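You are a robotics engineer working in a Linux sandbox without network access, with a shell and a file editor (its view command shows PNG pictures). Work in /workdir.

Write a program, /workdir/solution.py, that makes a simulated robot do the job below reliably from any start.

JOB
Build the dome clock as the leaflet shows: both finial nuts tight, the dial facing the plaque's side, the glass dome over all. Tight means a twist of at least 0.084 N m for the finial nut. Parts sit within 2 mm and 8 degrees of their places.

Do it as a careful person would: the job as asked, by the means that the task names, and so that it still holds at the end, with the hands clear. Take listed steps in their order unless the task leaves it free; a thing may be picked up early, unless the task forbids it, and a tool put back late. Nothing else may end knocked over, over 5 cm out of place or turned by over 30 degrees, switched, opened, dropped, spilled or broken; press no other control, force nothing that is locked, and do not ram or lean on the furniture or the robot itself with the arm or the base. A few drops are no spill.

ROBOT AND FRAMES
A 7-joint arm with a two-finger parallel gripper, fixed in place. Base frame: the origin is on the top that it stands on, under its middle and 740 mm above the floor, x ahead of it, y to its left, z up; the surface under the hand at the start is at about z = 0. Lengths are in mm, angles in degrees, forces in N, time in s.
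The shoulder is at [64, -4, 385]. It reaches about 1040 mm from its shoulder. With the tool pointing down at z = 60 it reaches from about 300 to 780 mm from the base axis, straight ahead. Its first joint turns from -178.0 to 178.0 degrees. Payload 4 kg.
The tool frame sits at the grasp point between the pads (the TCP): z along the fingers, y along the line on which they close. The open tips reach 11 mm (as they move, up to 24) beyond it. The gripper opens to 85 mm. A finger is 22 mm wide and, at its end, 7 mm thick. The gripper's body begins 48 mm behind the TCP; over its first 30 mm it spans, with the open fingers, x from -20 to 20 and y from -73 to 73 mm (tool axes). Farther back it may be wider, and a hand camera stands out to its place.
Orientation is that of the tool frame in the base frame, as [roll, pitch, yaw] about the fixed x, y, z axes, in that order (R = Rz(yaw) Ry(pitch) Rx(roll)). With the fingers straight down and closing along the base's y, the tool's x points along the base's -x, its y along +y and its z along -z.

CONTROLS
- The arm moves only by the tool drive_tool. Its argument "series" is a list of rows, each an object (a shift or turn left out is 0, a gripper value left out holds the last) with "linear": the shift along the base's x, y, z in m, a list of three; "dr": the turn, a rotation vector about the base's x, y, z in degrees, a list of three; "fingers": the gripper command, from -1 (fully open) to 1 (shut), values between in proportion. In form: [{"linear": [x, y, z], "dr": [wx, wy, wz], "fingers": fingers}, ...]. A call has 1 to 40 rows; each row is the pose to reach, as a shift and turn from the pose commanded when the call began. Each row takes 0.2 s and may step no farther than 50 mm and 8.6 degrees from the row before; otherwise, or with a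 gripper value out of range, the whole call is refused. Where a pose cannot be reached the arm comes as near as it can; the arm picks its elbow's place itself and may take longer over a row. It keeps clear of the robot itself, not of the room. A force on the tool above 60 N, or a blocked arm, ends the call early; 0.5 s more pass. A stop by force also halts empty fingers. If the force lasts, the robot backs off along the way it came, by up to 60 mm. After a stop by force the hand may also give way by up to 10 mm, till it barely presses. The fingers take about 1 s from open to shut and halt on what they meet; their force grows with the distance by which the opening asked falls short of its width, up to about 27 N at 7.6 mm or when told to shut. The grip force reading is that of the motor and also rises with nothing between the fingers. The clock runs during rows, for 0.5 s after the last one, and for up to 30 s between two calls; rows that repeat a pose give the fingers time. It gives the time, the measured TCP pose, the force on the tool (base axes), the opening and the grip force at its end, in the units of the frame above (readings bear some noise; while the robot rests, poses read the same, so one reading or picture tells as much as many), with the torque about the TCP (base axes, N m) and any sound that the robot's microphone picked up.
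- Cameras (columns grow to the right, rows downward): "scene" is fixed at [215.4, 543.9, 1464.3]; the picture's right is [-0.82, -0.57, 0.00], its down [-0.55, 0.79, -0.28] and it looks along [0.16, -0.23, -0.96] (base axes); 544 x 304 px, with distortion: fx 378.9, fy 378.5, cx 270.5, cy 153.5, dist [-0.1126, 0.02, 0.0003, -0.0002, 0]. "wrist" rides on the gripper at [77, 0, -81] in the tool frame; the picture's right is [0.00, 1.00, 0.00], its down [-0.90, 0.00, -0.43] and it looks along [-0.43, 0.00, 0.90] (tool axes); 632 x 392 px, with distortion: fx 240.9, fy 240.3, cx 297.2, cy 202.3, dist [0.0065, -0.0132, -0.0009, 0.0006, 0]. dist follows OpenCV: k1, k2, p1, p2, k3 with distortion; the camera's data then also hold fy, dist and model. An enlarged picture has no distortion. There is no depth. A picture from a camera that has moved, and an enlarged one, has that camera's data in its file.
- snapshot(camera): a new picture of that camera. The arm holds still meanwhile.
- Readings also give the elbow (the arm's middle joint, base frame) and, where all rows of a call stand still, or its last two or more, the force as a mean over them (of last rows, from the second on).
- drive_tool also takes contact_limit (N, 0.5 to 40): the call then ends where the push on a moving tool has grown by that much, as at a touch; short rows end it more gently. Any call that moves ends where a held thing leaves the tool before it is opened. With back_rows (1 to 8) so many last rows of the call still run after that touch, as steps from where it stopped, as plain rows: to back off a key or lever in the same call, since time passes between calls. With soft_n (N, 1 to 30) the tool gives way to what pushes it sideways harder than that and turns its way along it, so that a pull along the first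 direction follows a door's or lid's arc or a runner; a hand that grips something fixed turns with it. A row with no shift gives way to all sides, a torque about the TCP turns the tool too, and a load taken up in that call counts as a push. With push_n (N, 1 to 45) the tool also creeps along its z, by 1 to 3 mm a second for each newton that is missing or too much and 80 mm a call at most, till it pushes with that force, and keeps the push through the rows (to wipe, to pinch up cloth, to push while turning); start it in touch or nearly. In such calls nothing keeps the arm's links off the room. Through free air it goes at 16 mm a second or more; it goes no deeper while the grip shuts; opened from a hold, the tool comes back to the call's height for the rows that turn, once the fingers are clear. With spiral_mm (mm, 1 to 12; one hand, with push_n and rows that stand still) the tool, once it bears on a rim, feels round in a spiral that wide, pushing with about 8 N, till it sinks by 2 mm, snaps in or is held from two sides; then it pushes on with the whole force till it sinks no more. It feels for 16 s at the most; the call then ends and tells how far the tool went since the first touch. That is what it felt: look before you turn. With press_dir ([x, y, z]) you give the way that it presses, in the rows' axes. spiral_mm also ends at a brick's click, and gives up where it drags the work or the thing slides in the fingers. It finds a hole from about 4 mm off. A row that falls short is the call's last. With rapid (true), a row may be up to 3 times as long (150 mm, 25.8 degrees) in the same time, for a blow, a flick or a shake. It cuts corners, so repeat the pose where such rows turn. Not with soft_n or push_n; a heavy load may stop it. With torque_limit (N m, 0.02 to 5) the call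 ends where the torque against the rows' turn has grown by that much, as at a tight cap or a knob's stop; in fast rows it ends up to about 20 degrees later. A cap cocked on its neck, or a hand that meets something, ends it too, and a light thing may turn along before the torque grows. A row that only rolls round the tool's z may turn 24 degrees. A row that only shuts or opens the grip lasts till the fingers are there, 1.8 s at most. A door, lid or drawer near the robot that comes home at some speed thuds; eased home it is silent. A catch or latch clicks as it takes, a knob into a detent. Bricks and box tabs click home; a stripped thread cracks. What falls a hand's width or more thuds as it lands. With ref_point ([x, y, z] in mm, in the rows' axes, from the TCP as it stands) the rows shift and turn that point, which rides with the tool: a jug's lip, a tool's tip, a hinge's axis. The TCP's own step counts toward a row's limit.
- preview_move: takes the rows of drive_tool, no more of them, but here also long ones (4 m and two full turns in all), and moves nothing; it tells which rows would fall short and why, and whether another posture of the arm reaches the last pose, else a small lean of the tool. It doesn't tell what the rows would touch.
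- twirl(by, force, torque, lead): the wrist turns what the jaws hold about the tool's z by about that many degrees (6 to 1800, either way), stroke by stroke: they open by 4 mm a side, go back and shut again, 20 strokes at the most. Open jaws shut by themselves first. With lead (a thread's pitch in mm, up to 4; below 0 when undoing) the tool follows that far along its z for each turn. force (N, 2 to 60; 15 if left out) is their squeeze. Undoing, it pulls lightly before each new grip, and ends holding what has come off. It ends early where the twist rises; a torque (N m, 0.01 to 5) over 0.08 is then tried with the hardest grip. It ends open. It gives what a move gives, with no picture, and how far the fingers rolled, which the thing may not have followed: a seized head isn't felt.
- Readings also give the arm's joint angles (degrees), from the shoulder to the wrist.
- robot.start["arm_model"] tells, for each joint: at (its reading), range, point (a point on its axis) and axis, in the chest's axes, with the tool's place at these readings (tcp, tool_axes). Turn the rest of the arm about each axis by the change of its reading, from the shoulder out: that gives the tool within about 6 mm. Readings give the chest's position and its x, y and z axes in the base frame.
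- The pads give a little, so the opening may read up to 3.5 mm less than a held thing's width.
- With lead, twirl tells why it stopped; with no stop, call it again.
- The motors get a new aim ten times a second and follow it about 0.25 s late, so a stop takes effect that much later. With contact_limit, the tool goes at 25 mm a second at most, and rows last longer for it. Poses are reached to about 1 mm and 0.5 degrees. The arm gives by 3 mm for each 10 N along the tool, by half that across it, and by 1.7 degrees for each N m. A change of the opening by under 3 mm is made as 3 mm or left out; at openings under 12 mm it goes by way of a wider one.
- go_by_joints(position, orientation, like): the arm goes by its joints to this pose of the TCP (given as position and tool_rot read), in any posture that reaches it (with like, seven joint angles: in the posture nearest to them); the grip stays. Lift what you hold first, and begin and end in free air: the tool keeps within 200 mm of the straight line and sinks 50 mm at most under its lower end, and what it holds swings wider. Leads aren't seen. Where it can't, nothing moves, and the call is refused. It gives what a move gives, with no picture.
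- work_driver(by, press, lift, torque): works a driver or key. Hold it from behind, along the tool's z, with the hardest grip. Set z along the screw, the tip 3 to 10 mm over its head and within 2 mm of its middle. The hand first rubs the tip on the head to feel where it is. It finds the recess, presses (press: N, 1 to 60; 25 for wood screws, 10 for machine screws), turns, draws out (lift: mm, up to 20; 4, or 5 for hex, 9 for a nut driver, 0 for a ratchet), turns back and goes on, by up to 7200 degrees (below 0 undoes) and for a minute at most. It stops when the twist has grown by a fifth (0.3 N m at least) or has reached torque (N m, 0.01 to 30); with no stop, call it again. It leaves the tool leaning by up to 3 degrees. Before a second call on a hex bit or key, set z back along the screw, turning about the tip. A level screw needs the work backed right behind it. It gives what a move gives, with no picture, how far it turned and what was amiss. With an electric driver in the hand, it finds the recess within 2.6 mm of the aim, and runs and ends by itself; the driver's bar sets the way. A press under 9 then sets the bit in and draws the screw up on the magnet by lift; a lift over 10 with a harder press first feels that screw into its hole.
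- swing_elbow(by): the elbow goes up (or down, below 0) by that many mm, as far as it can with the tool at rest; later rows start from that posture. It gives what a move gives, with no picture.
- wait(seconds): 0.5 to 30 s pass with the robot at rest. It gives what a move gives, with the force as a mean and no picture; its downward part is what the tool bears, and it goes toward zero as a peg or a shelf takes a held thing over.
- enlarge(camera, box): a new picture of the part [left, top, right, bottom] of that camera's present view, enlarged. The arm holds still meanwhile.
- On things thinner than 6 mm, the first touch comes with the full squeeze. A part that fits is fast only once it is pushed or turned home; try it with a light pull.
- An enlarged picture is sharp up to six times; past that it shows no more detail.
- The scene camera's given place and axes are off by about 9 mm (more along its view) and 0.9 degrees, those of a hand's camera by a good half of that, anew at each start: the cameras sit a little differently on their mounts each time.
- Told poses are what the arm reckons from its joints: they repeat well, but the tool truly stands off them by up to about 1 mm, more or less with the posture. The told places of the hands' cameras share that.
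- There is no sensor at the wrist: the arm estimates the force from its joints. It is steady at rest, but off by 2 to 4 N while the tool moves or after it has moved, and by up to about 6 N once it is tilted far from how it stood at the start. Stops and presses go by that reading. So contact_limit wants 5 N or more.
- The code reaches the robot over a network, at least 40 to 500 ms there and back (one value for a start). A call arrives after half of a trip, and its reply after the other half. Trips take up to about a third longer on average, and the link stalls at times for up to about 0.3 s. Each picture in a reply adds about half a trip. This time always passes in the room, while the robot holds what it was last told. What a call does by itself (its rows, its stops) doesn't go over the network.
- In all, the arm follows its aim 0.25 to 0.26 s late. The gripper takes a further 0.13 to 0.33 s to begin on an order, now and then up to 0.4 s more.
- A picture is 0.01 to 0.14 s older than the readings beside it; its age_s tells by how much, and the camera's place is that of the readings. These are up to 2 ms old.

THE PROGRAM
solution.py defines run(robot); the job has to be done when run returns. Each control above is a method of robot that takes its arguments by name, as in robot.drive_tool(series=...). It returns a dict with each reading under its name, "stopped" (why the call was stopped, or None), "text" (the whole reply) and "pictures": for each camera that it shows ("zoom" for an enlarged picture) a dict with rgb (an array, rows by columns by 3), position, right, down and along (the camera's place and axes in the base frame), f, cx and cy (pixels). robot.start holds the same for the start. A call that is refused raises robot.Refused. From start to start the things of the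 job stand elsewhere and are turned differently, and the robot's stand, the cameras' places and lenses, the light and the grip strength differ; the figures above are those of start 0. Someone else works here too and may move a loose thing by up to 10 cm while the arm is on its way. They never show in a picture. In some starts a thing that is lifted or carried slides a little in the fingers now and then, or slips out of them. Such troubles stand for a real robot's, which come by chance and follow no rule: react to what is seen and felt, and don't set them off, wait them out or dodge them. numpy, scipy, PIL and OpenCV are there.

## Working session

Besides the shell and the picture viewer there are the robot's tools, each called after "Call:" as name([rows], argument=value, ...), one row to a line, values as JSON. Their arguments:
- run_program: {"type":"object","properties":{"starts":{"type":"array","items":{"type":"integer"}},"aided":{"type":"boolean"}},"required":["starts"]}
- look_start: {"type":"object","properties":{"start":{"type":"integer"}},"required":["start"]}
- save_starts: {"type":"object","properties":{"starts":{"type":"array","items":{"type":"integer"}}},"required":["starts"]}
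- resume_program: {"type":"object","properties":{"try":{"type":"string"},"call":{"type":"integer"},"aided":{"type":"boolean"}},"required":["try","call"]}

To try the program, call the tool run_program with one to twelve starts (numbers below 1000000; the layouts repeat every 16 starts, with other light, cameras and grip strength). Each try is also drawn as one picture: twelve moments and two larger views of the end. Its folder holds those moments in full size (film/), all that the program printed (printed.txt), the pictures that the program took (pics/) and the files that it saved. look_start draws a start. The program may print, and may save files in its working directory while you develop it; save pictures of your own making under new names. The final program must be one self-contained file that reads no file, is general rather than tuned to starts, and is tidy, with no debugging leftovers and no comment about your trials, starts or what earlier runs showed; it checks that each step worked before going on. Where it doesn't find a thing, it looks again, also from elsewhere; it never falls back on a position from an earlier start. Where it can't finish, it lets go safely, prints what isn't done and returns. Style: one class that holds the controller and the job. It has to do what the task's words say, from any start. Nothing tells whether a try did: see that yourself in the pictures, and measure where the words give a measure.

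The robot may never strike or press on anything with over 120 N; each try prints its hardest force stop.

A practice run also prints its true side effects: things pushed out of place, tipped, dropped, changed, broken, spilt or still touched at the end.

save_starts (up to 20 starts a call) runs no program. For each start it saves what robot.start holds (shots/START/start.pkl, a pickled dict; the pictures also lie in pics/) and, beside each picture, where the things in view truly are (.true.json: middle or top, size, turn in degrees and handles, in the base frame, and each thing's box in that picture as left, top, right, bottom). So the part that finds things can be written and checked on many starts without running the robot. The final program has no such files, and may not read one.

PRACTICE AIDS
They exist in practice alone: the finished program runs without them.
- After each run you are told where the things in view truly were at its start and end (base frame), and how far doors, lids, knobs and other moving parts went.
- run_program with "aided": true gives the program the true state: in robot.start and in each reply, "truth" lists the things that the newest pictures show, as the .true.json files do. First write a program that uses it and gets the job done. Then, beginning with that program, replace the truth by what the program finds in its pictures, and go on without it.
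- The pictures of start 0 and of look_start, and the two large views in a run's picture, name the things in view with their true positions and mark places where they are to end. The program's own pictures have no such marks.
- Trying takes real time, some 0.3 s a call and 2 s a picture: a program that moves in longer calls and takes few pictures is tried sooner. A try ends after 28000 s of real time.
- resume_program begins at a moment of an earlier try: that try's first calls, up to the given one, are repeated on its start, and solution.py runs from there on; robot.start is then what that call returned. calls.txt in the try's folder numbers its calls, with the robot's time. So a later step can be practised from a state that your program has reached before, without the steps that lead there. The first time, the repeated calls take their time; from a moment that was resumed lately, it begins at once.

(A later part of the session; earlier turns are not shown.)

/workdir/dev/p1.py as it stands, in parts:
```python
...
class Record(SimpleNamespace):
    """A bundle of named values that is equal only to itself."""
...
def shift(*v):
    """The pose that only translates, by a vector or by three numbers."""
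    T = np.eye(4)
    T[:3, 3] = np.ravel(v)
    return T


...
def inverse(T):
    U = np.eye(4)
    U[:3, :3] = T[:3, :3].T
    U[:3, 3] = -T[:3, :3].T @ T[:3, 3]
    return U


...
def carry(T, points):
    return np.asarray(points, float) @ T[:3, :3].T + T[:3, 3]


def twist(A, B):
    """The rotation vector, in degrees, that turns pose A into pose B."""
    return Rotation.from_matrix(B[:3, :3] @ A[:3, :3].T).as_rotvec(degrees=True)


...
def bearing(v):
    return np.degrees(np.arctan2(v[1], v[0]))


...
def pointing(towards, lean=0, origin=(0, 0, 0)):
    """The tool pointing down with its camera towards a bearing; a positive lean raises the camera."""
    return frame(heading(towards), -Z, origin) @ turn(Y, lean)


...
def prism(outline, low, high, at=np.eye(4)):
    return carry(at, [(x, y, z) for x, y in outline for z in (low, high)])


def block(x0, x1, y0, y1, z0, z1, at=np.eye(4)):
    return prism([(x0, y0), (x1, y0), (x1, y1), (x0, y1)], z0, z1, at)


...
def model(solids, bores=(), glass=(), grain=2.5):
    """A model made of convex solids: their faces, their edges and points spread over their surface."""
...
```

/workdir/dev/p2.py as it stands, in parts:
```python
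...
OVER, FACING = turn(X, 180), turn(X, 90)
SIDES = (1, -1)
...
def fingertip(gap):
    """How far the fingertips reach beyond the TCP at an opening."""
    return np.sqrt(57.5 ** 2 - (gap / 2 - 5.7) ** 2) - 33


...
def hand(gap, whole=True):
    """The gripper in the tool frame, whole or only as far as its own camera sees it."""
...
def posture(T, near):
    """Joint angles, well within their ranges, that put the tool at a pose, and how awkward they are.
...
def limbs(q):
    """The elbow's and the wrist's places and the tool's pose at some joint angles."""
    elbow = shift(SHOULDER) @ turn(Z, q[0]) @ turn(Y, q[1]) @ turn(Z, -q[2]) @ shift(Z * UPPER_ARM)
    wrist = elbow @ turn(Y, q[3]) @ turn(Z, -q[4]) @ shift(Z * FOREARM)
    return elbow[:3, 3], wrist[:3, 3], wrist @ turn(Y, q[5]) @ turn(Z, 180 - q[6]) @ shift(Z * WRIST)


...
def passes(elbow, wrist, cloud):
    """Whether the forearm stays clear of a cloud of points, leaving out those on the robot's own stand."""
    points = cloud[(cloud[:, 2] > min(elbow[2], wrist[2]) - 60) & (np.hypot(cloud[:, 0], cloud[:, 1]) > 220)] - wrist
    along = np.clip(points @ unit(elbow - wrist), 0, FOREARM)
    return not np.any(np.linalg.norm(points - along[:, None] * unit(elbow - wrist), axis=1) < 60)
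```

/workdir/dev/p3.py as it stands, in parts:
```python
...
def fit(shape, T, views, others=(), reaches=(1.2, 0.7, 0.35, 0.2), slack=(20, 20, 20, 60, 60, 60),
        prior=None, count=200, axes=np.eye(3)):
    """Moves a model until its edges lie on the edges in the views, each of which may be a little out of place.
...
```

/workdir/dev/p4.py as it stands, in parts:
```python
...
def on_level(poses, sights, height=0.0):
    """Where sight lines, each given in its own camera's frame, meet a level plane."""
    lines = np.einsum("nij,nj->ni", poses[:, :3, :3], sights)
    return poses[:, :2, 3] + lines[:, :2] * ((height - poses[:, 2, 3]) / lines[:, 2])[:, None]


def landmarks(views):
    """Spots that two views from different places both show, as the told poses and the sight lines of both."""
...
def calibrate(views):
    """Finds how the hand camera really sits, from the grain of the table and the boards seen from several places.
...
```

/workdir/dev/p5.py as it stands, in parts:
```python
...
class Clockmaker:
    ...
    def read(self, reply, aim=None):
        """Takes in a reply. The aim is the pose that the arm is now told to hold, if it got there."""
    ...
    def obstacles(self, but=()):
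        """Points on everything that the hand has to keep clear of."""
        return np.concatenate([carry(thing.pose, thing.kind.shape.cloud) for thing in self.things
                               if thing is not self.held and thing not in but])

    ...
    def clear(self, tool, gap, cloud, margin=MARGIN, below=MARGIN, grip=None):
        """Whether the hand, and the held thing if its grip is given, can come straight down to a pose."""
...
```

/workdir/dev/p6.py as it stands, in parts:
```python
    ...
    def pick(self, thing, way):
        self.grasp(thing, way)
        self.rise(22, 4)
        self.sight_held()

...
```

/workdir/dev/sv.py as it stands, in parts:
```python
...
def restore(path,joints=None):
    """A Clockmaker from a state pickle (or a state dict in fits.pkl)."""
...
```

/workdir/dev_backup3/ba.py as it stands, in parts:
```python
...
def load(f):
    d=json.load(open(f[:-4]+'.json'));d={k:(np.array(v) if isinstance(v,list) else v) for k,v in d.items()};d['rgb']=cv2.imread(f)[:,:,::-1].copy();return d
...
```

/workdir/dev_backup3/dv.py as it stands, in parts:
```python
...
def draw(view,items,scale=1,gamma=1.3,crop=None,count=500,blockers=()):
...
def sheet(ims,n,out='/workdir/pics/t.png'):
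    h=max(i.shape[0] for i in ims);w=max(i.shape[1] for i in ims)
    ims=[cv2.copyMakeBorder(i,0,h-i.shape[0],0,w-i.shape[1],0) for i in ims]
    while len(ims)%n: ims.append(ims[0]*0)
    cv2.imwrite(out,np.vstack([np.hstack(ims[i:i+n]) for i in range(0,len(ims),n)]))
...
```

View /workdir/pics/t.png

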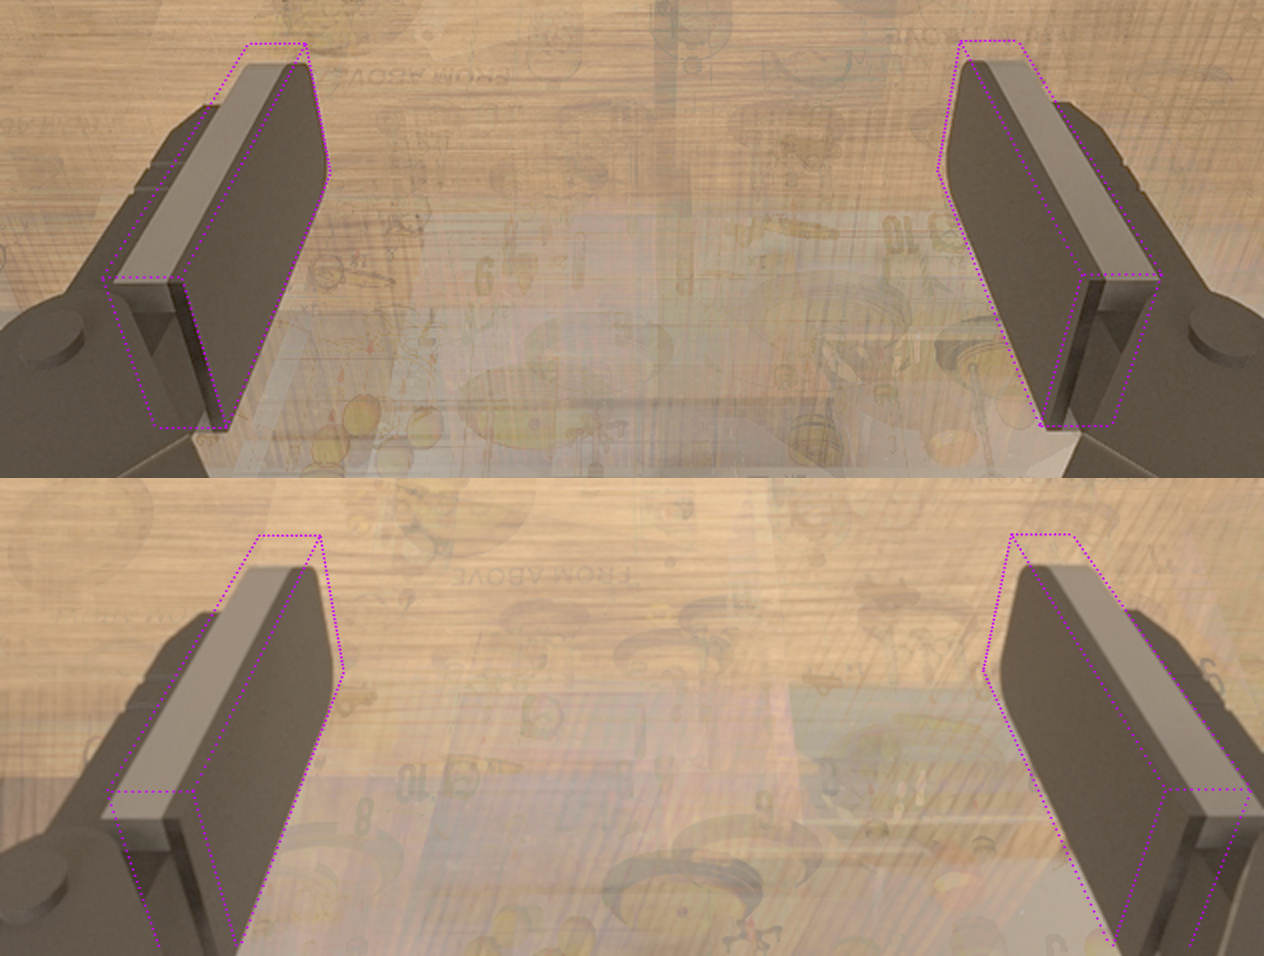

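```bash
cd /workdir && cat > dev/t35.py <<'EOF'
exec(open('/workdir/dev/sv.py').read())
from scipy.optimize import minimize
D={k:Record(**v) for k,v in pickle.load(open('/workdir/dev/fingers.pkl','rb')).items()}
def tips(p):
    w,y0,y1,y2,z0,z1,c,d=p
    return model([prism([(s*x,z) for s in SIDES for x,z in ((w,z0),(w,z1-c),(w-d,z1))],k*a,k*b,FACING) for k in SIDES for a,b in ((y0,y1),(y1,y2))],grain=50)
p=np.array([11,42.6,44.3,49.3,fingertip(85)-37.8,fingertip(85),3.5,3.5])
def ev(p,keys,reaches=(2,1.2,.7,.35,.2)):
    m=tips(p);R=[fit(m,np.eye(4),[D[k]],(),reaches,(3,3,3,.01,.01,.01),count=400) for k in keys]
    return np.array([[*r[0][:3,3],r[1]] for r in R])
keys=[97,98,100,101,105,108,110,16,17,18,19,20]
def cost(p):
    r=ev(p,keys);return -r[:,3].mean()+.1*np.sum(np.median(r[:,[0,2]],0)**2)
best=cost(p);print(best)
for step in (.4,.2,.1):
    for rep in range(2):
        for i in range(8):
            for s in (1,-1):
                while True:
                    q=p.copy();q[i]+=s*step;c=cost(q)
                    if c<best-1e-4: best,p=c,q
                    else: break
    print(step,best,p)
r=ev(p,list(D))
for k,x in zip(D,r): print(k,x)
sheet([draw(D[s],[(tips(p),shift(ev(p,[s])[0,:3]))],2,gamma=2)[300:,:] for s in (101,107)],1)
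EOF
time python3 dev/t35.py
```

```text
-0.5249227111366884
0.4 -0.6585870061691643 [ 10.6   42.6   44.3   49.3  -26.22  10.78   2.7    3.1 ]
0.2 -0.7348271646680992 [ 10.8   42.6   44.1   49.3  -26.42  10.78   3.3    2.5 ]
0.1 -0.7396806783219522 [ 10.9   42.6   44.1   49.2  -26.42  10.88   3.5    2.5 ]
97 [ 0.18  0.46 -0.18  0.66]
98 [-0.23  0.31 -0.1   0.76]
100 [-0.35  0.55  0.13  0.73]
101 [-0.02  0.4  -0.47  0.74]
105 [-0.14  0.28  0.03  0.77]
107 [ 0.48  0.27 -2.95  0.68]
108 [-0.35  0.34  0.29  0.78]
110 [-0.11  0.31  0.28  0.75]
16 [ 0.05  0.5  -0.25  0.73]
17 [ 0.02  0.68 -0.96  0.74]
18 [-0.23  0.52  0.45  0.74]
19 [-0.1   0.29  0.09  0.78]
20 [-0.25  0.15 -0.21  0.72]
21 [-0.5   0.45  0.12  0.69]
22 [-0.16  0.36 -0.69  0.72]
23 [-0.11  0.4  -0.19  0.74]
24 [-0.06  0.29 -0.15  0.75]
25 [-0.1   0.41  0.13  0.7 ]
26 [-0.22  0.35 -0.26  0.66]
27 [-0.27  0.45 -0.01  0.68]
28 [-0.28  0.43  0.21  0.75]
29 [0.13 0.28 0.44 0.66]
30 [-0.    0.39 -0.21  0.77]
31 [-0.09  0.44  0.68  0.77]
real	0m28.899s
user	0m29.118s
sys	0m0.116s
```

```bash
cd /workdir && cat > dev/t36.py <<'EOF'
exec(open('/workdir/dev/sv.py').read())
from scipy.optimize import least_squares
for s in (107,101,97,110):
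    fs=sorted(glob.glob(f'/workdir/runs/026_start{s}/pics/*_zoom.png'))[2:37]
    st=pickle.load(open(sorted(glob.glob(f'/workdir/runs/026_start{s}/state_*.pkl'))[0],'rb'))
    V=[load(f) for f in fs]
    for v in V: v.blockers=[(hand(85,False),v.told@inverse(st['mount']),.8)]
    E,spots=calibrate(V);print(s,E[:3,3],twist(np.eye(4),E),len(spots),'run',st['correction'][:3,3])
    P,S,P2,S2=landmarks(V)
    hs=np.arange(-6,14,.25)
    g=np.array([np.linalg.norm(on_level(P@E,S,h)-on_level(P2@E,S2,h),axis=1) for h in hs])
    ok=(g.min(0)<.4)&(np.linalg.norm(P[:,:3,3]-P2[:,:3,3],axis=1)>100)
    h=hs[g.argmin(0)][ok];print(len(P),ok.sum(),np.histogram(h,np.arange(-6.1,14,1))[0])
EOF
time python3 dev/t36.py
```

```text
107 [-3.99 -1.63 -5.05] [0.01 0.11 0.07] 3024 run [-3.99 -1.63 -5.05]
19935 3255 [ 19  26  44 136 345 653 604 291 177 132  44  44  56  77 101 144 147  82  68  65]
101 [  0.88  -1.99 -11.48] [-0.49 -0.27  0.31] 3316 run [  0.88  -1.99 -11.48]
19295 3937 [ 29  55  73 167 426 778 913 401 159  67  37  30  34  64 135 163 160 138  62  46]
97 [ 1.58 -2.75 -5.66] [0.43 0.18 0.22] 1369 run [ 1.69 -3.04 -5.76]
17397 2607 [ 26  29  52 115 208 294 285 191 100  65  58  67  89 138 212 232 173 148  66  59]
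110 [-1.85  1.7  -1.44] [-0.07 -0.15  0.51] 4756 run [-1.85  1.7  -1.44]
21544 5178 [  68   49  130  255  580 1001 1210  649  204   65   65   49   58   90  157  187  122  129   72   38]
real	0m38.686s
user	0m50.854s
sys	0m1.772s
```

```bash
cd /workdir && dev/lg 026_start108 322 345 '' 150; echo; dev/lg 026_start110 680 690 '' 170; echo; dev/lg 026_start110 779 786 '' 170; echo; dev/lg 026_start97 112 124 '' 150; grep -h REFUSED runs/026*/log.txt | cut -c1-300
```

```text
[322] . drive 6 [467 -64 29] [179 40 135] F [1 -0 1] g 84 q [13 65 -3 134 133 54 -19]
[324] . drive 9 [467 -64 201] [179 40 134] F [1 -0 0] g 84 q [21 31 7 138 107 32 15]
[325] . go_by 0 [365 -66 84] [171 5 45] F [1 0 0] g 84 q [-2 41 1 136 89 10 -40]
[326] . go_by 0 [374 -19 40] [-164 8 -50] F [2 -0 1] g 84 q [-29 52 -10 134 64 -12 -92]
[327] . go_by 0 [465 -87 49] [-179 39 -149] F [1 -0 1] g 84 q [-53 63 -18 131 46 -32 -147]
[328] . drive 3 [464 -87 30] [-179 39 -150] F [1 -2 0] g 84 q [-52 66 -17 130 44 -34 -145]
[330] . drive 20 [464 -87 475] [179 40 -150] F [0 -1 1] g 84 q [-105 38 -108 106 18 51 -152]
[330] !! TROUBLE in examine_ball there is no clear way for the arm
[330] !! TROUBLE in assemble there is no clear way for the arm
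[330] == recover cpu 60
[330] == assemble ball cpu 60
[330] == examine_ball cpu 60
[331] . go_by 0 [498 -32 246] [162 17 -162] F [-0 -2 -0] g 84 q [-54 38 -49 108 5 39 -150]
[332] . go_by 0 [481 -78 125] [-179 0 -164] F [1 0 -0] g 84 q [-9 40 2 110 -3 30 -152]
[333] . drive 6 [481 -78 37] [-179 0 -164] F [1 0 -1] g 84 q [-9 52 2 110 -5 18 -150]
[335] . go_by 0 [481 -78 37] [179 0 -112] F [0 -0 -0] g 84 q [-10 52 2 110 -5 19 -97]
[336] . go_by 0 [481 -77 37] [180 0 -59] F [2 -0 -1] g 84 q [-11 52 0 110 1 18 -50]
[337] . drive 3 [481 -77 37] [180 0 -60] F [2 -0 -1] g 84 q [-11 52 0 110 1 18 -50]
[339] . drive 4 [482 -77 75] [-179 0 -60] F [1 -0 0] g 84 q [-11 46 0 110 1 23 -50]
[340] . go_by 0 [470 -54 46] [168 14 -2] F [2 0 -2] g 84 q [0 56 -1 98 17 43 -15]
[341] . go_by 0 [491 -61 50] [-179 39 60] F [0 0 -0] g 84 q [12 66 0 84 32 63 25]
[342] . drive 3 [490 -61 30] [-179 39 60] F [0 1 -1] g 84 q [12 68 0 83 33 62 24]
[344] . drive 6 [491 -60 125] [-179 39 60] F [0 0 -2] g 84 q [11 57 -1 86 31 69 29]
[345] . go_by 0 [518 -144 160] [168 52 86] F [2 1 0] g 84 q [13 52 0 111 76 56 12]

[680] . drive 6 [367 304 126] [-179 40 -74] F [2 0 0] g 84 q [18 47 1 120 -78 42 -18]
[681] . go_by 0 [304 235 42] [-172 5 13] F [1 2 1] g 84 q [39 49 5 126 -64 14 40]
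[682] . go_by 0 [332 218 42] [165 8 98] F [-0 0 0] g 84 q [60 50 10 132 -54 -10 99]
[683] . go_by 0 [344 317 100] [-179 40 -164] F [1 -1 0] g 84 q [84 52 18 138 -36 -36 154]
[684] . drive 5 [344 317 30] [-179 40 -165] F [1 -0 0] g 84 q [81 65 12 134 -35 -44 148]
[686] . drive 21 [343 318 225] [179 40 -165] F [2 0 -1] g 84 q [110 35 54 137 -30 -7 158]
[686] !! TROUBLE in examine_ball a move was stopped: it fell short
[686] !! TROUBLE in assemble a move was stopped: it fell short
[686] == recover cpu 165
[686] == assemble ball cpu 165
[686] == examine_ball cpu 165
[687] . go_by 0 [362 323 37] [179 0 -165] F [0 0 0] g 84 q [47 52 1 107 -2 20 150]
[688] . drive 3 [363 323 37] [179 0 -165] F [0 0 0] g 84 q [47 52 1 107 -2 20 150]
[690] . go_by 0 [363 323 37] [179 0 140] F [0 0 1] g 84 q [46 52 0 107 1 20 92]

[779] . go_by 0 [337 223 49] [163 11 111] F [-0 -0 0] g 84 q [64 51 12 134 -40 -16 96]
[780] . go_by 0 [323 351 100] [-180 40 -150] F [1 -1 0] g 84 q [83 53 18 140 -20 -43 153]
[781] . drive 5 [322 351 29] [-180 40 -150] F [1 -1 0] g 84 q [81 66 14 136 -21 -52 148]
[783] . drive 18 [323 351 227] [179 40 -150] F [1 -0 -0] g 84 q [100 29 40 140 -22 -16 164]
[783] !! TROUBLE in examine_ball a move was stopped: it fell short
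[783] !! TROUBLE in assemble a move was stopped: it fell short
[783] == recover cpu 179
[783] == assemble ball cpu 179
[783] == examine_ball cpu 179
[784] . go_by 0 [339 360 37] [-179 -0 -150] F [1 -0 1] g 85 q [51 53 -2 104 4 23 154]
[785] . drive 3 [339 360 37] [-179 0 -150] F [1 -0 1] g 84 q [51 53 -2 104 4 22 155]

[113] . drive 3 [239 57 120] [-179 20 45] F [2 0 4] g 85 q [27 36 0 137 12 26 6]
[114] . drive 6 [239 57 200] [-179 20 45] F [0 0 1] g 85 q [25 22 -3 134 9 45 10]
[115] . go_by 0 [276 -106 200] [180 10 -30] F [0 0 1] g 85 q [-26 20 2 131 -2 39 -1]
[116] . drive 3 [277 -106 188] [179 10 -29] F [1 -0 4] g 85 q [-26 22 2 132 -2 36 -1]
[118] . go_by 0 [145 -182 187] [180 10 -90] F [1 1 3] g 85 q [-70 18 1 140 -7 32 -13]
[119] . drive 3 [145 -182 187] [180 10 -90] F [2 1 3] g 85 q [-69 18 1 140 -7 32 -13]
[120] recognise [112 117 120] finial nut [147.56 -28.01 7 ] tilt 90 share 0.44
[121] . drive 11 [144 -182 401] [180 9 -90] F [0 0 1] g 85 q [-66 -7 4 115 -3 82 -20]
[121] !! TROUBLE in take_stock there is no clear way for the arm
[121] == recover cpu 37
[121] == take_stock cpu 37
[124] . drive 4 [145 -181 360] [180 10 -90] F [0 2 1] g 85 q [-66 -4 4 121 -3 73 -19]
[1161] go_by_joints REFUSED it found no way there; nothing moved
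[151] go_by_joints REFUSED it found no way there; nothing moved
```

```bash
cd /workdir && dev/lg 026_start98 1158 1163 '' 150; dev/lg 026_start100 147 153 '' 150; dev/lg 026_start110 1520 1530 '' 170;  dev/lg 026_start110 1650 1690 '' 130 | head -40
```

```text
[1161] . go_by 0 [348 113 340] [180 0 -0] F [-0 -0 0] g 85 q [27 5 6 115 -1 61 -21]
[1162] . drive 3 [348 114 339] [179 0 -0] F [-0 -0 0] g 85 q [27 5 6 115 0 61 -21]
[147] . go_by 0 [704 204 112] [179 -0 -0] F [-0 -1 -1] g 85 q [18 67 1 46 -1 66 -17]
[148] . drive 3 [704 204 112] [179 -0 -0] F [-1 -1 -1] g 85 q [18 67 1 46 -1 66 -17]
[150] . go_by 0 [681 235 106] [176 3 43] F [1 0 -1] g 85 q [22 68 -1 46 6 68 18]
[151] . go_by 0 [658 266 102] [-179 10 90] F [0 -0 -2] g 85 q [28 69 -2 45 11 71 58]
[152] . drive 3 [658 266 102] [-179 10 90] F [0 -0 -2] g 85 q [27 69 -2 45 11 71 58]
[1520] fit refit fluted column [1517 1520] d [ 1.45 0.41 -0.59] w [0.01 0.01 0. ] share 0.50 len 68
[1521] . drive 5 L7} [770 243 82] [179 -4 29] F [0 0 3] g 21 q [18 81 0 19 -1 75 12]
[1522] . drive 8 L7} [771 244 67] [179 -4 29] F [1 1 3] g 21 q [18 83 0 19 -1 74 12]
[1523] . drive 1 [771 244 67] [179 -5 29] F [1 1 4] g 11 q [18 83 0 19 -1 74 12]
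[1524] . drive 8 [770 244 90] [179 -5 29] F [-0 -1 1] g 11 q [18 81 0 19 -1 75 12]
[1525] fit settle fluted column [1525] d [-0.18 0.12 0.16] w [-0.18 -0.87 -0.02] share 0.43 len 42
[1525] == insert fluted column cpu 356
[1525] !! TROUBLE in insert there is no clear way for the arm
[1525] !! TROUBLE in assemble there is no clear way for the arm
[1525] == recover cpu 357
[1525] == set_down cpu 357
[1525] !! TROUBLE in set_down there is no clear way for the arm
[1525] !! TROUBLE in recover there is no clear way for the arm
[1525] == recover cpu 358
[1525] == set_down cpu 358
[1526] . drive 3 [770 243 101] [179 -5 29] F [-0 0 1] g 11 q [18 80 0 19 -1 76 12]
[1527] . go_by 0 [634 297 87] [-179 -5 34] F [2 0 1] g 11 q [26 61 -1 66 0 47 8]
[1528] . go_by 0 [418 259 101] [-180 -6 39] F [2 0 2] g 11 q [35 42 0 114 0 18 5]
[1529] . drive 3 [418 258 75] [-180 -6 39] F [0 -0 2] g 11 q [35 46 -1 114 0 14 5]
[1530] . drive 10 L7} [418 259 60] [-180 -5 39] F [0 1 2] g 11 q [35 48 -1 114 0 12 5]
[1650] . go_by 0 [288 387 105] [173 3 154] F [1 -0 1] g 85 q [60 42 -1 113 10 19 84]
[1651] . go_by 0 [256 395 104] [-180 10 -135] F [-0 0 1] g 85 q [65 41 -1 118 22 12 138]
[1652] . drive 3 [256 395 104] [-180 10 -135] F [-0 0 1] g 85 q [65 41 -1 118 22 12 138]
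[1653] recognise [1643 1646 1653] fluted column [279.61 435.71 8.63] tilt 88 share 0.25
[1653] == assemble fluted column cpu 371
[1653] == pick fluted column [299.38 455.45 7.64] tilt 88 c95 pitch-60 hold[-35.47 0. 43 ] gap21 lean-28/0 cpu 372
[1654] . drive 1 [256 395 104] [-180 10 -135] F [-0 0 1] g 20 q [65 41 -1 118 22 12 138]
[1655] . drive 6 [256 394 201] [-180 10 -135] F [1 1 1] g 20 q [59 29 -10 114 18 29 143]
[1656] . go_by 0 [291 400 203] [-175 22 -136] F [-0 -1 2] g 20 q [67 28 -3 120 50 20 108]
[1657] . go_by 0 [262 419 200] [-179 27 -135] F [0 -1 1] g 20 q [71 28 -2 126 86 14 69]
[1658] . drive 8 [262 419 54] [-179 27 -135] F [0 -1 1] g 20 q [57 55 -21 127 134 38 26]
[1659] . drive 3 [262 419 69] [-179 27 -135] F [1 -0 1] g 20 q [57 52 -21 128 132 36 27]
[1660] . drive 4 [294 386 69] [-179 27 -135] F [0 -0 2] g 20 q [50 52 -21 131 140 37 25]
[1662] . drive 4 [262 419 69] [-179 27 -135] F [1 -1 2] g 20 q [57 52 -21 128 132 36 27]
[1663] . drive 3 [262 419 54] [-179 27 -135] F [1 0 1] g 20 q [57 55 -21 127 134 38 25]
[1664] fit refit fluted column [1661 1664] d [ 2.09 3.67 -3 ] w [ 2.72 -0.59 -0. ] share 0.17 len 27
[1664] !! TROUBLE in pick the fluted column is no longer where it was
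[1664] !! TROUBLE in assemble the fluted column is no longer where it was
[1664] == recover cpu 372
[1665] . drive 11 [262 418 279] [179 28 -135] F [1 -1 1] g 20 q [52 19 -26 121 54 27 104]
[1665] == search cpu 372
[1666] . drive 12 [262 418 504] [179 28 -135] F [1 -0 1] g 20 q [35 5 -41 92 19 61 145]
[1667] . drive 1 [262 418 504] [179 28 -135] F [1 -0 1] g 85 q [35 5 -41 91 19 62 145]
[1667] == survey cpu 375
[1667] !! TROUBLE in survey there is no clear way for the arm
[1667] !! TROUBLE in search there is no clear way for the arm
[1667] !! TROUBLE in recover there is no clear way for the arm
[1667] == recover cpu 375
[1668] . drive 12 [262 419 729] [179 27 -135] F [0 -0 2] g 85 q [52 16 -42 34 32 109 152]
[1668] == assemble fluted column cpu 375
[1668] == search cpu 375
[1669] . drive 12 [263 418 757] [179 28 -135] F [0 -0 1] g 85 q [66 20 -23 18 29 118 159]
[1669] == survey cpu 375
[1669] !! TROUBLE in survey there is no clear way for the arm
[1669] !! TROUBLE in search there is no clear way for the arm
[1669] !! TROUBLE in assemble there is no clear way for the arm
[1669] == recover cpu 375
[1670] . drive 12 [263 418 759] [179 28 -135] F [1 -0 1] g 85 q [66 21 -22 16 30 118 159]
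[1670] == assemble fluted column cpu 375
[1670] == search cpu 375
```

```bash
cd /workdir && dev/lg 026_start100 1152 1168 '' 150; dev/lg 026_start98 145 156 '' 150; cat > dev/t37.py <<'EOF'
exec(open('/workdir/dev/sv.py').read())
c=restore(sorted(glob.glob('/workdir/runs/026_start110/state_16*.pkl'))[0])
cloud=c.obstacles();print(len(cloud),[(t.kind.name,len(t.kind.shape.cloud)) for t in c.things][:12],c.table,c.wall,c.mat[:3,3],bearing(c.mat[:3,0]))
for T in (pointing(0,0,(400,200,300)),pointing(0,20,(400,200,100)),pointing(0,20,(400,200,40))):
    t=time.time()
    for i in range(50): r=c.clear(T,85,cloud)
    print(r,(time.time()-t)/50*1e3,'ms')
t=time.time()
for i in range(50): posture(T,c.joints)
print((time.time()-t)/50*1e3);q=posture(T,c.joints)[0]
t=time.time()
for i in range(50): limbs(q)
print((time.time()-t)/50*1e3)
t=time.time()
for i in range(50): passes(*limbs(q)[:2],cloud)
print((time.time()-t)/50*1e3)
T=shift(262,419,54)@np.block([[Rotation.from_euler('xyz',[-179,27,-135],degrees=True).as_matrix(),np.zeros((3,1))],[np.zeros((1,3)),np.ones((1,1))]])
for g in (10,50,85):
    w=carry(inverse(c.mat)@T,hand(g).corners);print(w.min(0),w.max(0))
EOF
python3 dev/t37.py
```

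```text
[1152] . drive 4 [288 161 67] [-180 4 -65] F [1 -0 -1] g 22 q [36 44 8 139 -106 10 10]
[1153] . drive 3 [288 161 52] [-180 4 -65] F [-1 -1 -0] g 22 q [41 47 14 139 -112 16 16]
[1154] fit refit finial nut [1151 1154] d [-0.39 0.03 -0.29] w [-1.59 0 -0. ] share 0.58 len 75
[1155] . drive 4 L7} [287 162 42] [179 3 -66] F [-0 -1 -1] g 22 q [42 49 14 138 -113 15 15]
[1156] . drive 8 L7} [287 162 27] [179 3 -66] F [-0 -0 0] g 22 q [45 52 17 138 -117 19 19]
[1157] . drive 1 [287 162 27] [179 3 -66] F [-0 -0 1] g 14 q [45 52 17 138 -117 19 19]
[1158] . drive 8 [288 162 49] [179 3 -66] F [0 -0 -1] g 14 q [41 47 12 138 -110 13 13]
[1159] fit settle finial nut [1159] d [-0.03 1.15 0.08] w [-0. -0.57 -0.02] share 0.66 len 60
[1159] == set_down cpu 335
[1160] . drive 4 [287 162 76] [179 3 -66] F [-1 -1 -1] g 14 q [26 42 -8 138 -104 -2 6]
[1161] go_by_joints REFUSED it found no way there; nothing moved
[1161] !! TROUBLE in set_down the arm refused a move: it found no way there; nothing moved
[1161] !! TROUBLE in assemble the arm refused a move: it found no way there; nothing moved
[1161] == recover cpu 337
[1161] == set_down cpu 337
[1162] . drive 6 [287 162 151] [179 3 -66] F [-1 0 -1] g 14 q [-1 35 -44 135 -130 -27 30]
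[1163] . drive 4 [287 162 175] [179 3 -66] F [1 -1 -2] g 14 q [-6 33 -52 134 -136 -32 35]
[1164] NEWPOS finial nut [ 301. -381. 142.] tilt 19 nearest old 561 tool [288. 163. 176.]
[1164] . go_by 0 [304 -361 150] [-179 -67 -100] F [0 1 -2] g 14 q [-13 64 3 130 -80 -67 -15]
[1165] . drive 7 [303 -361 37] [180 -67 -100] F [-0 2 -1] g 14 q [-13 81 3 120 -78 -68 -23]
[1166] . drive 10 L7} [303 -361 21] [-179 -67 -100] F [-0 0 1] g 14 q [-13 84 3 118 -78 -68 -23]
[1167] NEWPOS finial nut [ 302. -375. 13.] tilt 0 nearest old 129 tool [ 304. -362. 22.]
[1167] . drive 1 [303 -361 21] [-179 -67 -100] F [-0 0 1] g 26 q [-13 84 3 118 -78 -68 -23]
[1168] . drive 8 [304 -362 47] [-179 -67 -100] F [-2 1 -3] g 26 q [-12 80 3 121 -78 -67 -23]
[146] . drive 5 [238 114 201] [179 9 45] F [1 -1 -0] g 85 q [34 17 -2 136 4 36 6]
[147] . go_by 0 [244 -88 188] [-179 10 -60] F [-1 0 0] g 85 q [-32 18 2 140 -10 31 -18]
[148] . drive 3 [244 -88 188] [-179 10 -60] F [-0 0 0] g 85 q [-32 18 2 140 -10 31 -18]
[150] . go_by 0 [246 75 187] [-179 9 22] F [1 0 2] g 85 q [22 18 1 140 0 32 1]
[151] go_by_joints REFUSED it found no way there; nothing moved
[151] !! TROUBLE in take_stock the arm refused a move: it found no way there; nothing moved
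[151] == recover cpu 34
[151] == take_stock cpu 34
[154] . drive 9 [245 75 360] [-179 9 22] F [0 0 -0] g 85 q [22 -4 0 120 0 73 1]
[155] . go_by 0 [304 190 366] [-175 2 97] F [-0 -1 0] g 85 q [36 7 -2 107 0 71 59]
[156] . go_by 0 [304 343 360] [-180 0 174] F [0 -1 1] g 85 q [55 18 1 94 0 68 120]
54702 [('stand', 16335), ('leaflet', 7984), ('base', 6830), ('pendulum board', 7856), ('fluted column', 508), ('movement board', 6177), ('platform', 796), ('crest', 216), ('glass dome', 2816), ('movement', 2162), ('guard cup', 360), ('finial nut', 184)] [[-640.43 -383.31]
 [ 555.74  236.08]] 378.6813820668651 [532.07 109.07   0.  ] -134.46950149536133
True 1.5644168853759766 ms
True 1.4156198501586914 ms
True 1.4971590042114258 ms
0.4874753952026367
0.09985923767089844
0.532679557800293
[ -53.11 -475.39   26.99] [ 172.84 -347.21  392.55]
[ -51.94 -479.47   29.65] [ 172.84 -343.29  392.55]
[ -47.72 -487.31   38.27] [ 172.84 -334.14  392.55]
```

```bash
cd /workdir && for f in runs/02[1-6]*/log.txt; do python3 - $f <<'EOF'
import sys,re
L=open(sys.argv[1]).read().split('\n');pick=None
for i,l in enumerate(L):
    if '== pick' in l: pick=l
    if 'STOP' in l and 'left the tool' in l or ('slipped' in l and 'TROUBLE in' in l and not any('left the tool' in x or 'slipped' in x for x in L[i-3:i])):
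        prev=[x for x in L[:i] if ' . ' in x][-3:]
        ph=[x for x in L[:i] if '==' in x][-1]
        f=lambda x:re.sub(r'\] \[.*? F.*? g',' g',re.sub(r' q \[.*?\]','',x))[:110]
        print(sys.argv[1][5:-8],pick.split('tilt')[0][:50],'|',ph[:28]);print('     ',f(prev[-1]));print('     ',f(l))
EOF
done; grep -c '== pick' runs/026*/log.txt
```

```text
024_start73 [257] == pick pendulum ball [482.76 295.05   0.51] | [272] == set_down  cpu 62
      [271]  . drive 8  [482.2, 294.8, 49.4 g 16.3
      [273]  . go_by 0  [339.3, 381.6, 43.1 g 0.0 STOP the held thing left the tool; the commanded pose is now the m
024_start73 [345] == pick pendulum ball [299.77 380.57   0.4 ] | [361] == insert pendulum bal
      [360]  . drive 8  [307.0, 385.4, 48.5 g 16.7
      [362]  . drive 7  [307.4, 384.9, 150.9 g 0.0 STOP stopped in row 6: the held thing left the tool; the commande
026_start100 [331] == pick pendulum ball [ 281.67 -400.39    0. | [347] == insert pendulum bal
      [348]  . drive 4  [285.3, -399.9, 76.2 g 15.6 t 661.2
      [349]  . go_by 0  [437.5, -276.5, 96.8 g 0.0 t 663.4 STOP the held thing left the tool; the commanded pose is 
026_start100 [1238] == pick finial nut [186.27 157.18   7.14]  | [1255] == set_down  cpu 350
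      [1258]  . go_by 0  [314.6, 248.4, 45.2 g 14.0 t 2653.3
      [1259]  . go_by 0  [359.6, 319.0, 69.4 g 0.0 t 2656.2 STOP the held thing left the tool; the commanded pose is
026_start100 [1392] == pick crest [386.18 -97.01  20.16]  | [1410] == insert crest cpu 3
      [1409]  . drive 8  [386.7, -95.6, 72.7 g 3.9 t 3119.7
      [1411]  . drive 8  [386.4, -95.7, 160.4 g 0.0 t 3122.1 STOP stopped in row 5: the held thing left the tool; th
026_start100 [1436] == pick glass dome [ 215.54 -156.7     0.01 | [1451] == set_down  cpu 377
      [1450]  . drive 8  [219.5, -155.5, 208.5 g 21.4 t 3193.4
      [1452]  . go_by 0  [250.6, -201.1, 210.1 g 0.0 t 3196.1 STOP the held thing left the tool; the commanded pose 
026_start100 [1608] == pick crest [ 277.63 -406.59    2.52]  | [1622] == set_down  cpu 407
      [1624]  . drive 3  [322.8, -364.8, 40.7 g 37.8 t 3520.8
      [1625]  . drive 10 {'contact_limit': 7} [323.3, -365.2, 33.3 g 24.6 t 3522.1 STOP stopped in row 5: the held t
026_start101 [1073] == pick finial nut [526.38  -3.51   7.57]  | [1089] == set_down  cpu 317
      [1092]  . go_by 0  [407.8, 255.8, 120.1 g 13.2 t 2255.7
      [1093]  . go_by 0  [383.9, 298.6, 119.3 g 0.0 t 2258.2 STOP the held thing left the tool; the commanded pose i
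026_start110 [296] == pick pendulum carrier [430.82 164.68   1. | [313] == insert pendulum car
      [312]  . drive 8  [455.6, 160.6, 79.7 g 12.0 t 514.7
      [314]  . drive 5  [455.5, 160.6, 151.1 g 0.0 t 516.8 STOP stopped in row 4: the held thing left the tool; the 
026_start110 [543] == pick pendulum ball [340.56 360.15   0.01] | [560] == insert pendulum bal
      [559]  . drive 8  [340.6, 369.2, 48.7 g 16.5 t 995.9
      [561]  . go_by 0  [445.7, 302.6, 80.3 g 0.0 t 998.6 STOP the held thing left the tool; the commanded pose is n
026_start110 [816] == pick pendulum ball [341.38 368.5    6.35] | [834] == set_down  cpu 185
      [840]  . go_by 0  [357.0, 353.4, 75.1 g 15.6 t 1522.4
      [841]  . drive 4  [356.2, 353.4, 38.5 g 0.0 t 1523.5 STOP stopped in row 4: the held thing left the tool; the 
026_start110 [901] == pick pendulum ball [378.39 334.44  11.12] | [917] == set_down  cpu 195
      [918]  . drive 3  [372.1, 342.4, 51.4 g 15.6 t 1661.9
      [919]  . go_by 0  [400.4, 290.4, 42.7 g 0.0 t 1665.0 STOP the held thing left the tool; the commanded pose is 
026_start97 [1056] == pick column plinth [459.9  288.81   0.45 | [1056] == pick column plinth
      [1068]  . drive 1  [456.7, 288.6, 26.8 g 16.8 t 2036.4
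      [1069]  . drive 8  [456.6, 288.6, 49.5 g 0.0 t 2038.3 STOP stopped in row 8: the held thing left the tool; the
026_start97 [1292] == pick finial nut [478.58 206.44   0.38]  | [1306] == insert finial nut 
      [1305]  . drive 8  [479.1, 206.6, 48.6 g 13.9 t 2439.0
      [1307]  . drive 7  [478.7, 206.8, 151.8 g 0.0 t 2441.7 STOP stopped in row 7: the held thing left the tool; th
026_start98 [1262] == pick finial nut [142.97 454.06   0.36]  | [1285] == set_down  cpu 329
      [1285]  . go_by 0  [174.9, 437.6, 117.9 g 16.5 t 2431.1 STOP the force on the tool passed its limit at 67 N (t
      [1286]  . go_by 0  [151.1, 441.7, 87.7 g 0.0 t 2433.3 STOP the held thing left the tool; the commanded pose is
runs/026_start100/log.txt:37
runs/026_start101/log.txt:27
runs/026_start105/log.txt:27
runs/026_start107/log.txt:30
runs/026_start108/log.txt:3
runs/026_start110/log.txt:24
runs/026_start97/log.txt:27
runs/026_start98/log.txt:25
```

```bash
cd /workdir && dev/lg 026_start100 1411 2000 '==|!!|NEWPOS|STOP|recog|fit|drive 1 ' 160 | grep -v 'TROUBLE in \(assemble\)' | head -90
```

```text
[1411] . drive 8 [386 -95 160] [180 0 -135] F [-0 -1 -2] g 0 q [-16 29 0 125 0 26 -118] STOP row 5: the held thing left the tool
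[1411] !! TROUBLE in insert the crest slipped out of the fingers
[1411] == recover cpu 366
[1411] == search cpu 366
[1412] NEWPOS dial crest [ 312. -198. 2.] tilt 90 nearest old 129 tool [386. -96. 160.]
[1412] . drive 1 [386 -95 160] [179 0 -135] F [0 -2 -2] g 85 q [-16 29 0 125 0 26 -118]
[1436] recognise [1427 1431 1436] crest [ 311.84 -199.04 2.65] tilt 90 share 0.49
[1436] == assemble crest cpu 370
[1436] == make_room cpu 371
[1436] == pick glass dome [ 215.54 -156 0.01] tilt 0 c56 pitch-10 hold[-29.43 0. 184 ] gap30 lean10/-0 cpu 376
[1437] . drive 1 [193 -197 214] [179 0 -179] F [1 0 -1] g 30 q [-53 11 4 139 -2 30 -122]
[1446] fit refit glass dome [1443 1446] d [ 0.85 0.78 -0. ] w [-0.08 0.07 0. ] share 0.58 len 442
[1449] . drive 1 [219 -155 186] [179 -10 179] F [-1 -1 -1] g 21 q [-34 20 3 137 10 31 -152]
[1451] fit settle glass dome [1451] d [0.21 0.01 0.11] w [ 0.03 -0. -0.01] share 0.55 len 384
[1451] == set_down cpu 377
[1452] . go_by 0 [250 -201 210] [-179 -10 175] F [-0 1 -0] g 0 q [-39 20 1 127 9 41 -151] STOP the held thing left the tool
[1452] !! TROUBLE in set_down the glass dome slipped out of the fingers
[1452] !! TROUBLE in make_room the glass dome slipped out of the fingers
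[1452] == recover cpu 378
[1452] == search cpu 378
[1453] NEWPOS glass dome [ 227. -175. 89.] tilt 0 nearest old 21 tool [ 251. -201. 210.]
[1453] . drive 1 [250 -200 210] [-179 -10 176] F [-0 -0 -1] g 85 q [-39 20 1 127 9 41 -151]
[1466] == assemble crest cpu 379
[1466] == make_room cpu 379
[1466] == pick glass dome [ 225.84 -174.84 0.02] tilt 0 c52 pitch0 hold[ -0. 0. 186.78] gap30 lean-0/0 cpu 387
[1467] . drive 1 [350 -228 269] [179 -10 -15] F [-0 -1 -3] g 30 q [-43 13 -1 121 -7 37 32]
[1475] fit refit glass dome [1472 1475] d [-0.49 -0.32 -0.01] w [ 0.04 0.07 -0. ] share 0.64 len 563
[1478] . drive 1 [225 -175 187] [-179 0 -15] F [0 -0 -1] g 21 q [-46 17 1 141 -1 22 34]
[1480] fit settle glass dome [1480] d [ 0.08 -0.33 -0.58] w [ 0.34 -0.01 0.02] share 0.67 len 508
[1480] == set_down cpu 387
[1483] NEWPOS glass dome [380. 321. 127.] tilt 0 nearest old 505 tool [412. -5. 230.]
[1486] NEWPOS glass dome [380. 321. 89.] tilt 0 nearest old 38 tool [380. 320. 188.]
[1486] . drive 1 [380 320 187] [179 -0 79] F [0 -0 -1] g 34 q [44 35 -2 103 2 42 33]
[1489] . drive 1 [379 320 227] [179 -0 79] F [-0 -1 -3] g 84 q [43 31 -2 100 2 48 33]
[1489] == pick crest [ 305.13 -198 2.68] tilt 90 c214 pitch-90 hold[-5. 0. 21.94] gap47 lean-0/0 cpu 389
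[1490] . drive 1 [379 320 227] [179 -0 79] F [-0 -1 -4] g 46 q [43 31 -2 100 2 48 33]
[1499] fit refit crest [1496 1499] d [-0.23 -0.46 -0.29] w [ 0.21 1.33 -0. ] share 0.57 len 177
[1502] . drive 1 [311 -199 27] [179 1 -6] F [0 1 7] g 0 q [-38 51 1 129 2 1 30]
[1503] . drive 1 [311 -199 27] [179 1 -6] F [1 -1 -1] g 47 q [-38 51 1 129 2 1 30]
[1503] !! TROUBLE in pick the fingers missed the crest
[1503] == recover cpu 390
[1504] == search cpu 390
[1505] . drive 1 [310 -199 38] [-180 1 -6] F [-0 -1 -4] g 85 q [-37 49 1 129 2 3 30]
[1533] recognise [1523 1527 1533] crest [ 313.05 -195.63 2.77] tilt 90 share 0.52
[1533] == assemble crest cpu 394
[1533] == pick crest [ 306.33 -194.95 2.72] tilt 90 c211 pitch90 hold[ 5. 0. 21.94] gap47 lean-0/-0 cpu 395
[1534] . drive 1 [269 -183 108] [-179 0 165] F [0 -0 -2] g 47 q [-41 35 1 138 -4 6 -150]
[1542] fit refit crest [1539 1542] d [ 0 0.54 -0.73] w [ 0.36 -1.27 0.19] share 0.53 len 174
[1545] NEWPOS dial crest [ 316. -183. 2.] tilt 90 nearest old 15 tool [ 311. -195. 24.]
[1545] . drive 1 [311 -196 27] [179 1 174] F [0 -1 6] g 0 q [-41 51 -2 132 -4 -4 -141]
[1546] . drive 1 [311 -196 27] [179 1 174] F [0 -1 -2] g 47 q [-41 51 -2 132 -4 -3 -141]
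[1546] !! TROUBLE in pick the fingers missed the crest
[1546] == recover cpu 395
[1547] == search cpu 395
[1548] . drive 1 [311 -194 38] [179 1 174] F [-0 -1 -2] g 85 q [-41 49 -2 132 -5 -2 -141]
[1574] recognise [1564 1568 1574] crest [ 315.13 -184.22 2.78] tilt 91 share 0.50
[1574] == assemble crest cpu 400
[1574] == pick crest [ 308.38 -183.97 2 ] tilt 91 c215 pitch-90 hold[-5. 0. 21.94] gap47 lean-1/0 cpu 401
[1575] . drive 1 [302 -140 108] [179 0 104] F [-1 -1 -2] g 47 q [-32 35 -2 138 7 7 129]
[1584] fit refit crest [1581 1584] d [-0.52 -0.39 -0.44] w [-0 0.55 0.24] share 0.57 len 178
[1587] . drive 1 [313 -184 24] [179 1 -1] F [1 -2 -0] g 37 q [-34 51 2 131 13 -1 20]
[1589] fit settle crest [1589] d [0.21 0.92 0.41] w [-0.03 0.49 0.04] share 0.59 len 165
[1589] == set_down cpu 401
[1595] NEWPOS dial crest [ 279. -400. 2.] tilt 90 nearest old 204 tool [ 278. -406. 26.]
[1595] . drive 1 [278 -405 26] [179 -10 80] F [-0 -0 -0] g 51 q [-67 58 -1 94 -8 36 152]
[1597] . drive 1 [278 -405 51] [179 -10 80] F [0 -1 -4] g 85 q [-67 55 -1 95 -7 39 152]
[1608] recognise [1600 1604 1608] crest [ 278.87 -399.95 2.59] tilt 89 share 0.53
[1608] == pick crest [ 277.63 -406.59 2.52] tilt 89 c208 pitch90 hold[ 5. 0. 21.94] gap47 lean-1/0 cpu 406
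[1609] . drive 1 [240 -422 108] [-179 0 -150] F [-0 -0 -1] g 47 q [-66 44 2 104 -3 32 -80]
[1617] fit refit crest [1614 1617] d [-0.45 0.55 -0.61] w [0.97 0 0.19] share 0.58 len 194
[1620] . drive 1 [278 -402 23] [179 1 -100] F [-1 -0 -0] g 37 q [-61 55 1 102 -3 24 -36]
[1622] fit settle crest [1622] d [0.46 0.49 0 ] w [ 0 0.43 -0.13] share 0.55 len 167
[1622] == set_down cpu 407
[1625] . drive 10 L7} [323 -365 33] [180 9 -59] F [-0 -1 -2] g 24 q [-55 57 0 94 -1 38 -4] STOP row 5: the held thing left the tool
[1626] . drive 6 L7} [323 -365 28] [-180 9 -59] F [-0 -0 -0] g 0 q [-55 58 0 94 -2 38 -4] STOP row 6: touch
[1626] !! TROUBLE in set_down the crest slipped out of the fingers
[1626] == recover cpu 408
[1627] NEWPOS dial crest [ 316. -363. 2.] tilt 90 nearest old 52 tool [ 324. -365. 28.]
[1627] == search cpu 408
[1628] . drive 1 [323 -365 42] [-180 9 -59] F [-0 -1 -3] g 85 q [-55 56 0 94 -2 40 -4]
[1655] recognise [1647 1651 1655] crest [ 315 -363.17 2.49] tilt 90 share 0.51
[1655] == assemble crest cpu 412
[1655] == pick crest [ 318.71 -369.22 2.45] tilt 90 c217 pitch-90 hold[-5. 0. 21.94] gap47 lean0/-0 cpu 413
[1656] . drive 1 [271 -375 108] [-179 0 -164] F [0 0 -2] g 47 q [-59 42 2 110 -3 28 -101]
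[1667] fit refit crest [1664 1667] d [ 0.84 0.01 -0.41] w [-0.69 -0.73 0.16] share 0.55 len 169
[1670] . drive 1 [317 -364 27] [-179 0 116] F [0 0 4] g 0 q [-64 55 -14 106 34 22 141]
[1671] . drive 1 [317 -364 27] [-179 0 116] F [-0 -1 -2] g 46 q [-64 55 -14 106 34 22 141]
[1671] !! TROUBLE in pick the fingers missed the crest
[1671] == recover cpu 413
[1672] == search cpu 413
```

```bash
cd /workdir && cp -r dev dev_backup4 && cat dev/ed.py && cat dev/smoke.py && cat dev/t23.py | head -40
```

```text
def sub(f,a,b,n=1):
    f=f if '/' in f else f'/workdir/dev/{f}.py'
    s=open(f).read();assert s.count(a)>=1,(f,a);open(f,'w').write(s.replace(a,b) if n==0 else s.replace(a,b,n))
import ast,builtins,pickle,runpy,sys,types
src=open('/workdir/solution.py').read();G=runpy.run_path('/workdir/solution.py');tree=ast.parse(src)
r=types.SimpleNamespace(start=pickle.load(open('/workdir/shots/0/start.pkl','rb')));c=G['Clockmaker'](r)
import symtable
def walk(t):
    for s in t.get_symbols():
        if t.get_name()!="top" and s.is_global() and s.is_referenced() and s.get_name() not in G and not hasattr(builtins,s.get_name()): print('undefined',s.get_name(),'in',t.get_name())
    for ch in t.get_children(): walk(ch)
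walk(symtable.symtable(src,'s','exec'))
cls=[n for n in tree.body if isinstance(n,ast.ClassDef) and n.name=='Clockmaker'][0]
at=[n for n in ast.walk(cls) if isinstance(n,ast.Attribute) and isinstance(n.value,ast.Name) and n.value.id=='self']
st={n.attr for n in at if isinstance(n.ctx,ast.Store)}
for a in {n.attr for n in at}-st:
    if not hasattr(c,a): print('no attribute',a)
exec(open('/workdir/dev/sv.py').read())
def offc(s):
    class R: pass
    r=R();r.start=pickle.load(open(f'/workdir/shots/{s%16}/start.pkl','rb'));c=Clockmaker(r);d=stock(s)
    c.mat,c.wood,c.correction,c.table=d.mat,d.wood,d.E,d.table;c.things=[Thing(KN[n],T) for n,T in d.things];c.table=np.array([[-700,-390],[550,300.]]);c.mat=c.mat@turn(Z,180*(c.mat[:3,1]@c.mat[:3,3]<0));c.wall=365
    for t in c.things:
        if t.kind is BASE: t.seat=np.eye(4)
    return c
def desc(w):
    if w.cost==np.inf: return 'NONE'
    T=w.tool;return f"c{w.cost:.0f} p{w.grip.pitch} x{w.grip.hold[0,3]:.0f} w{w.grip.width} g{w.gap} lean{np.degrees(np.arcsin(T[2,0])):.0f}/{np.degrees(np.arcsin(T[2,1])):.0f}"
for s in map(int,sys.argv[1:]):
    c=offc(s);print(s,c.free_spots()[:2,:2].tolist())
    for kind,seat in STEPS:
        t=c.loose(kind);t0=time.time();tilt=angle(t.pose[:3,2],Z);o=f"{kind.name[-8:]:8s} t{tilt:.0f} "
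        if tilt>3 and kind is not CARRIER or kind is BALL:
            w=c.choose_grip(t,lambda g:releases(kind,g)[0].min(),lambda g,cl:0);o+='stage '+desc(w)
            if w.cost<np.inf: cs,h=releases(kind,w.grip);i=cs.argmin();o+=f" rel{LEANS[i]} c{cs[i]:.0f} | "
            t.pose=shift(c.free_spots()[0])
        w=c.choose_grip(t,lambda g:0.4*abs(g.pitch),lambda g,cl:c.placing(kind,g,seat,cl).cost);o+='direct '+desc(w)
        if w.cost<np.inf:
            p=c.placing(kind,w.grip,seat,c.obstacles(but=[t]));b=[x for x in c.things if x.kind is BASE][0].pose
            o+=f" place c{p.cost:.0f} drop{p.drop} g{p.gap} cam{bearing((inverse(b)@p.tool)[:3,0]):.0f}"
        t.pose=c.goal(kind,seat);t.seat=seat
        if 'NONE' in o or kind in(NUT,DOME,MOVEMENT) or tilt>3: print('  ',o,f'{time.time()-t0:.1f}s')
```

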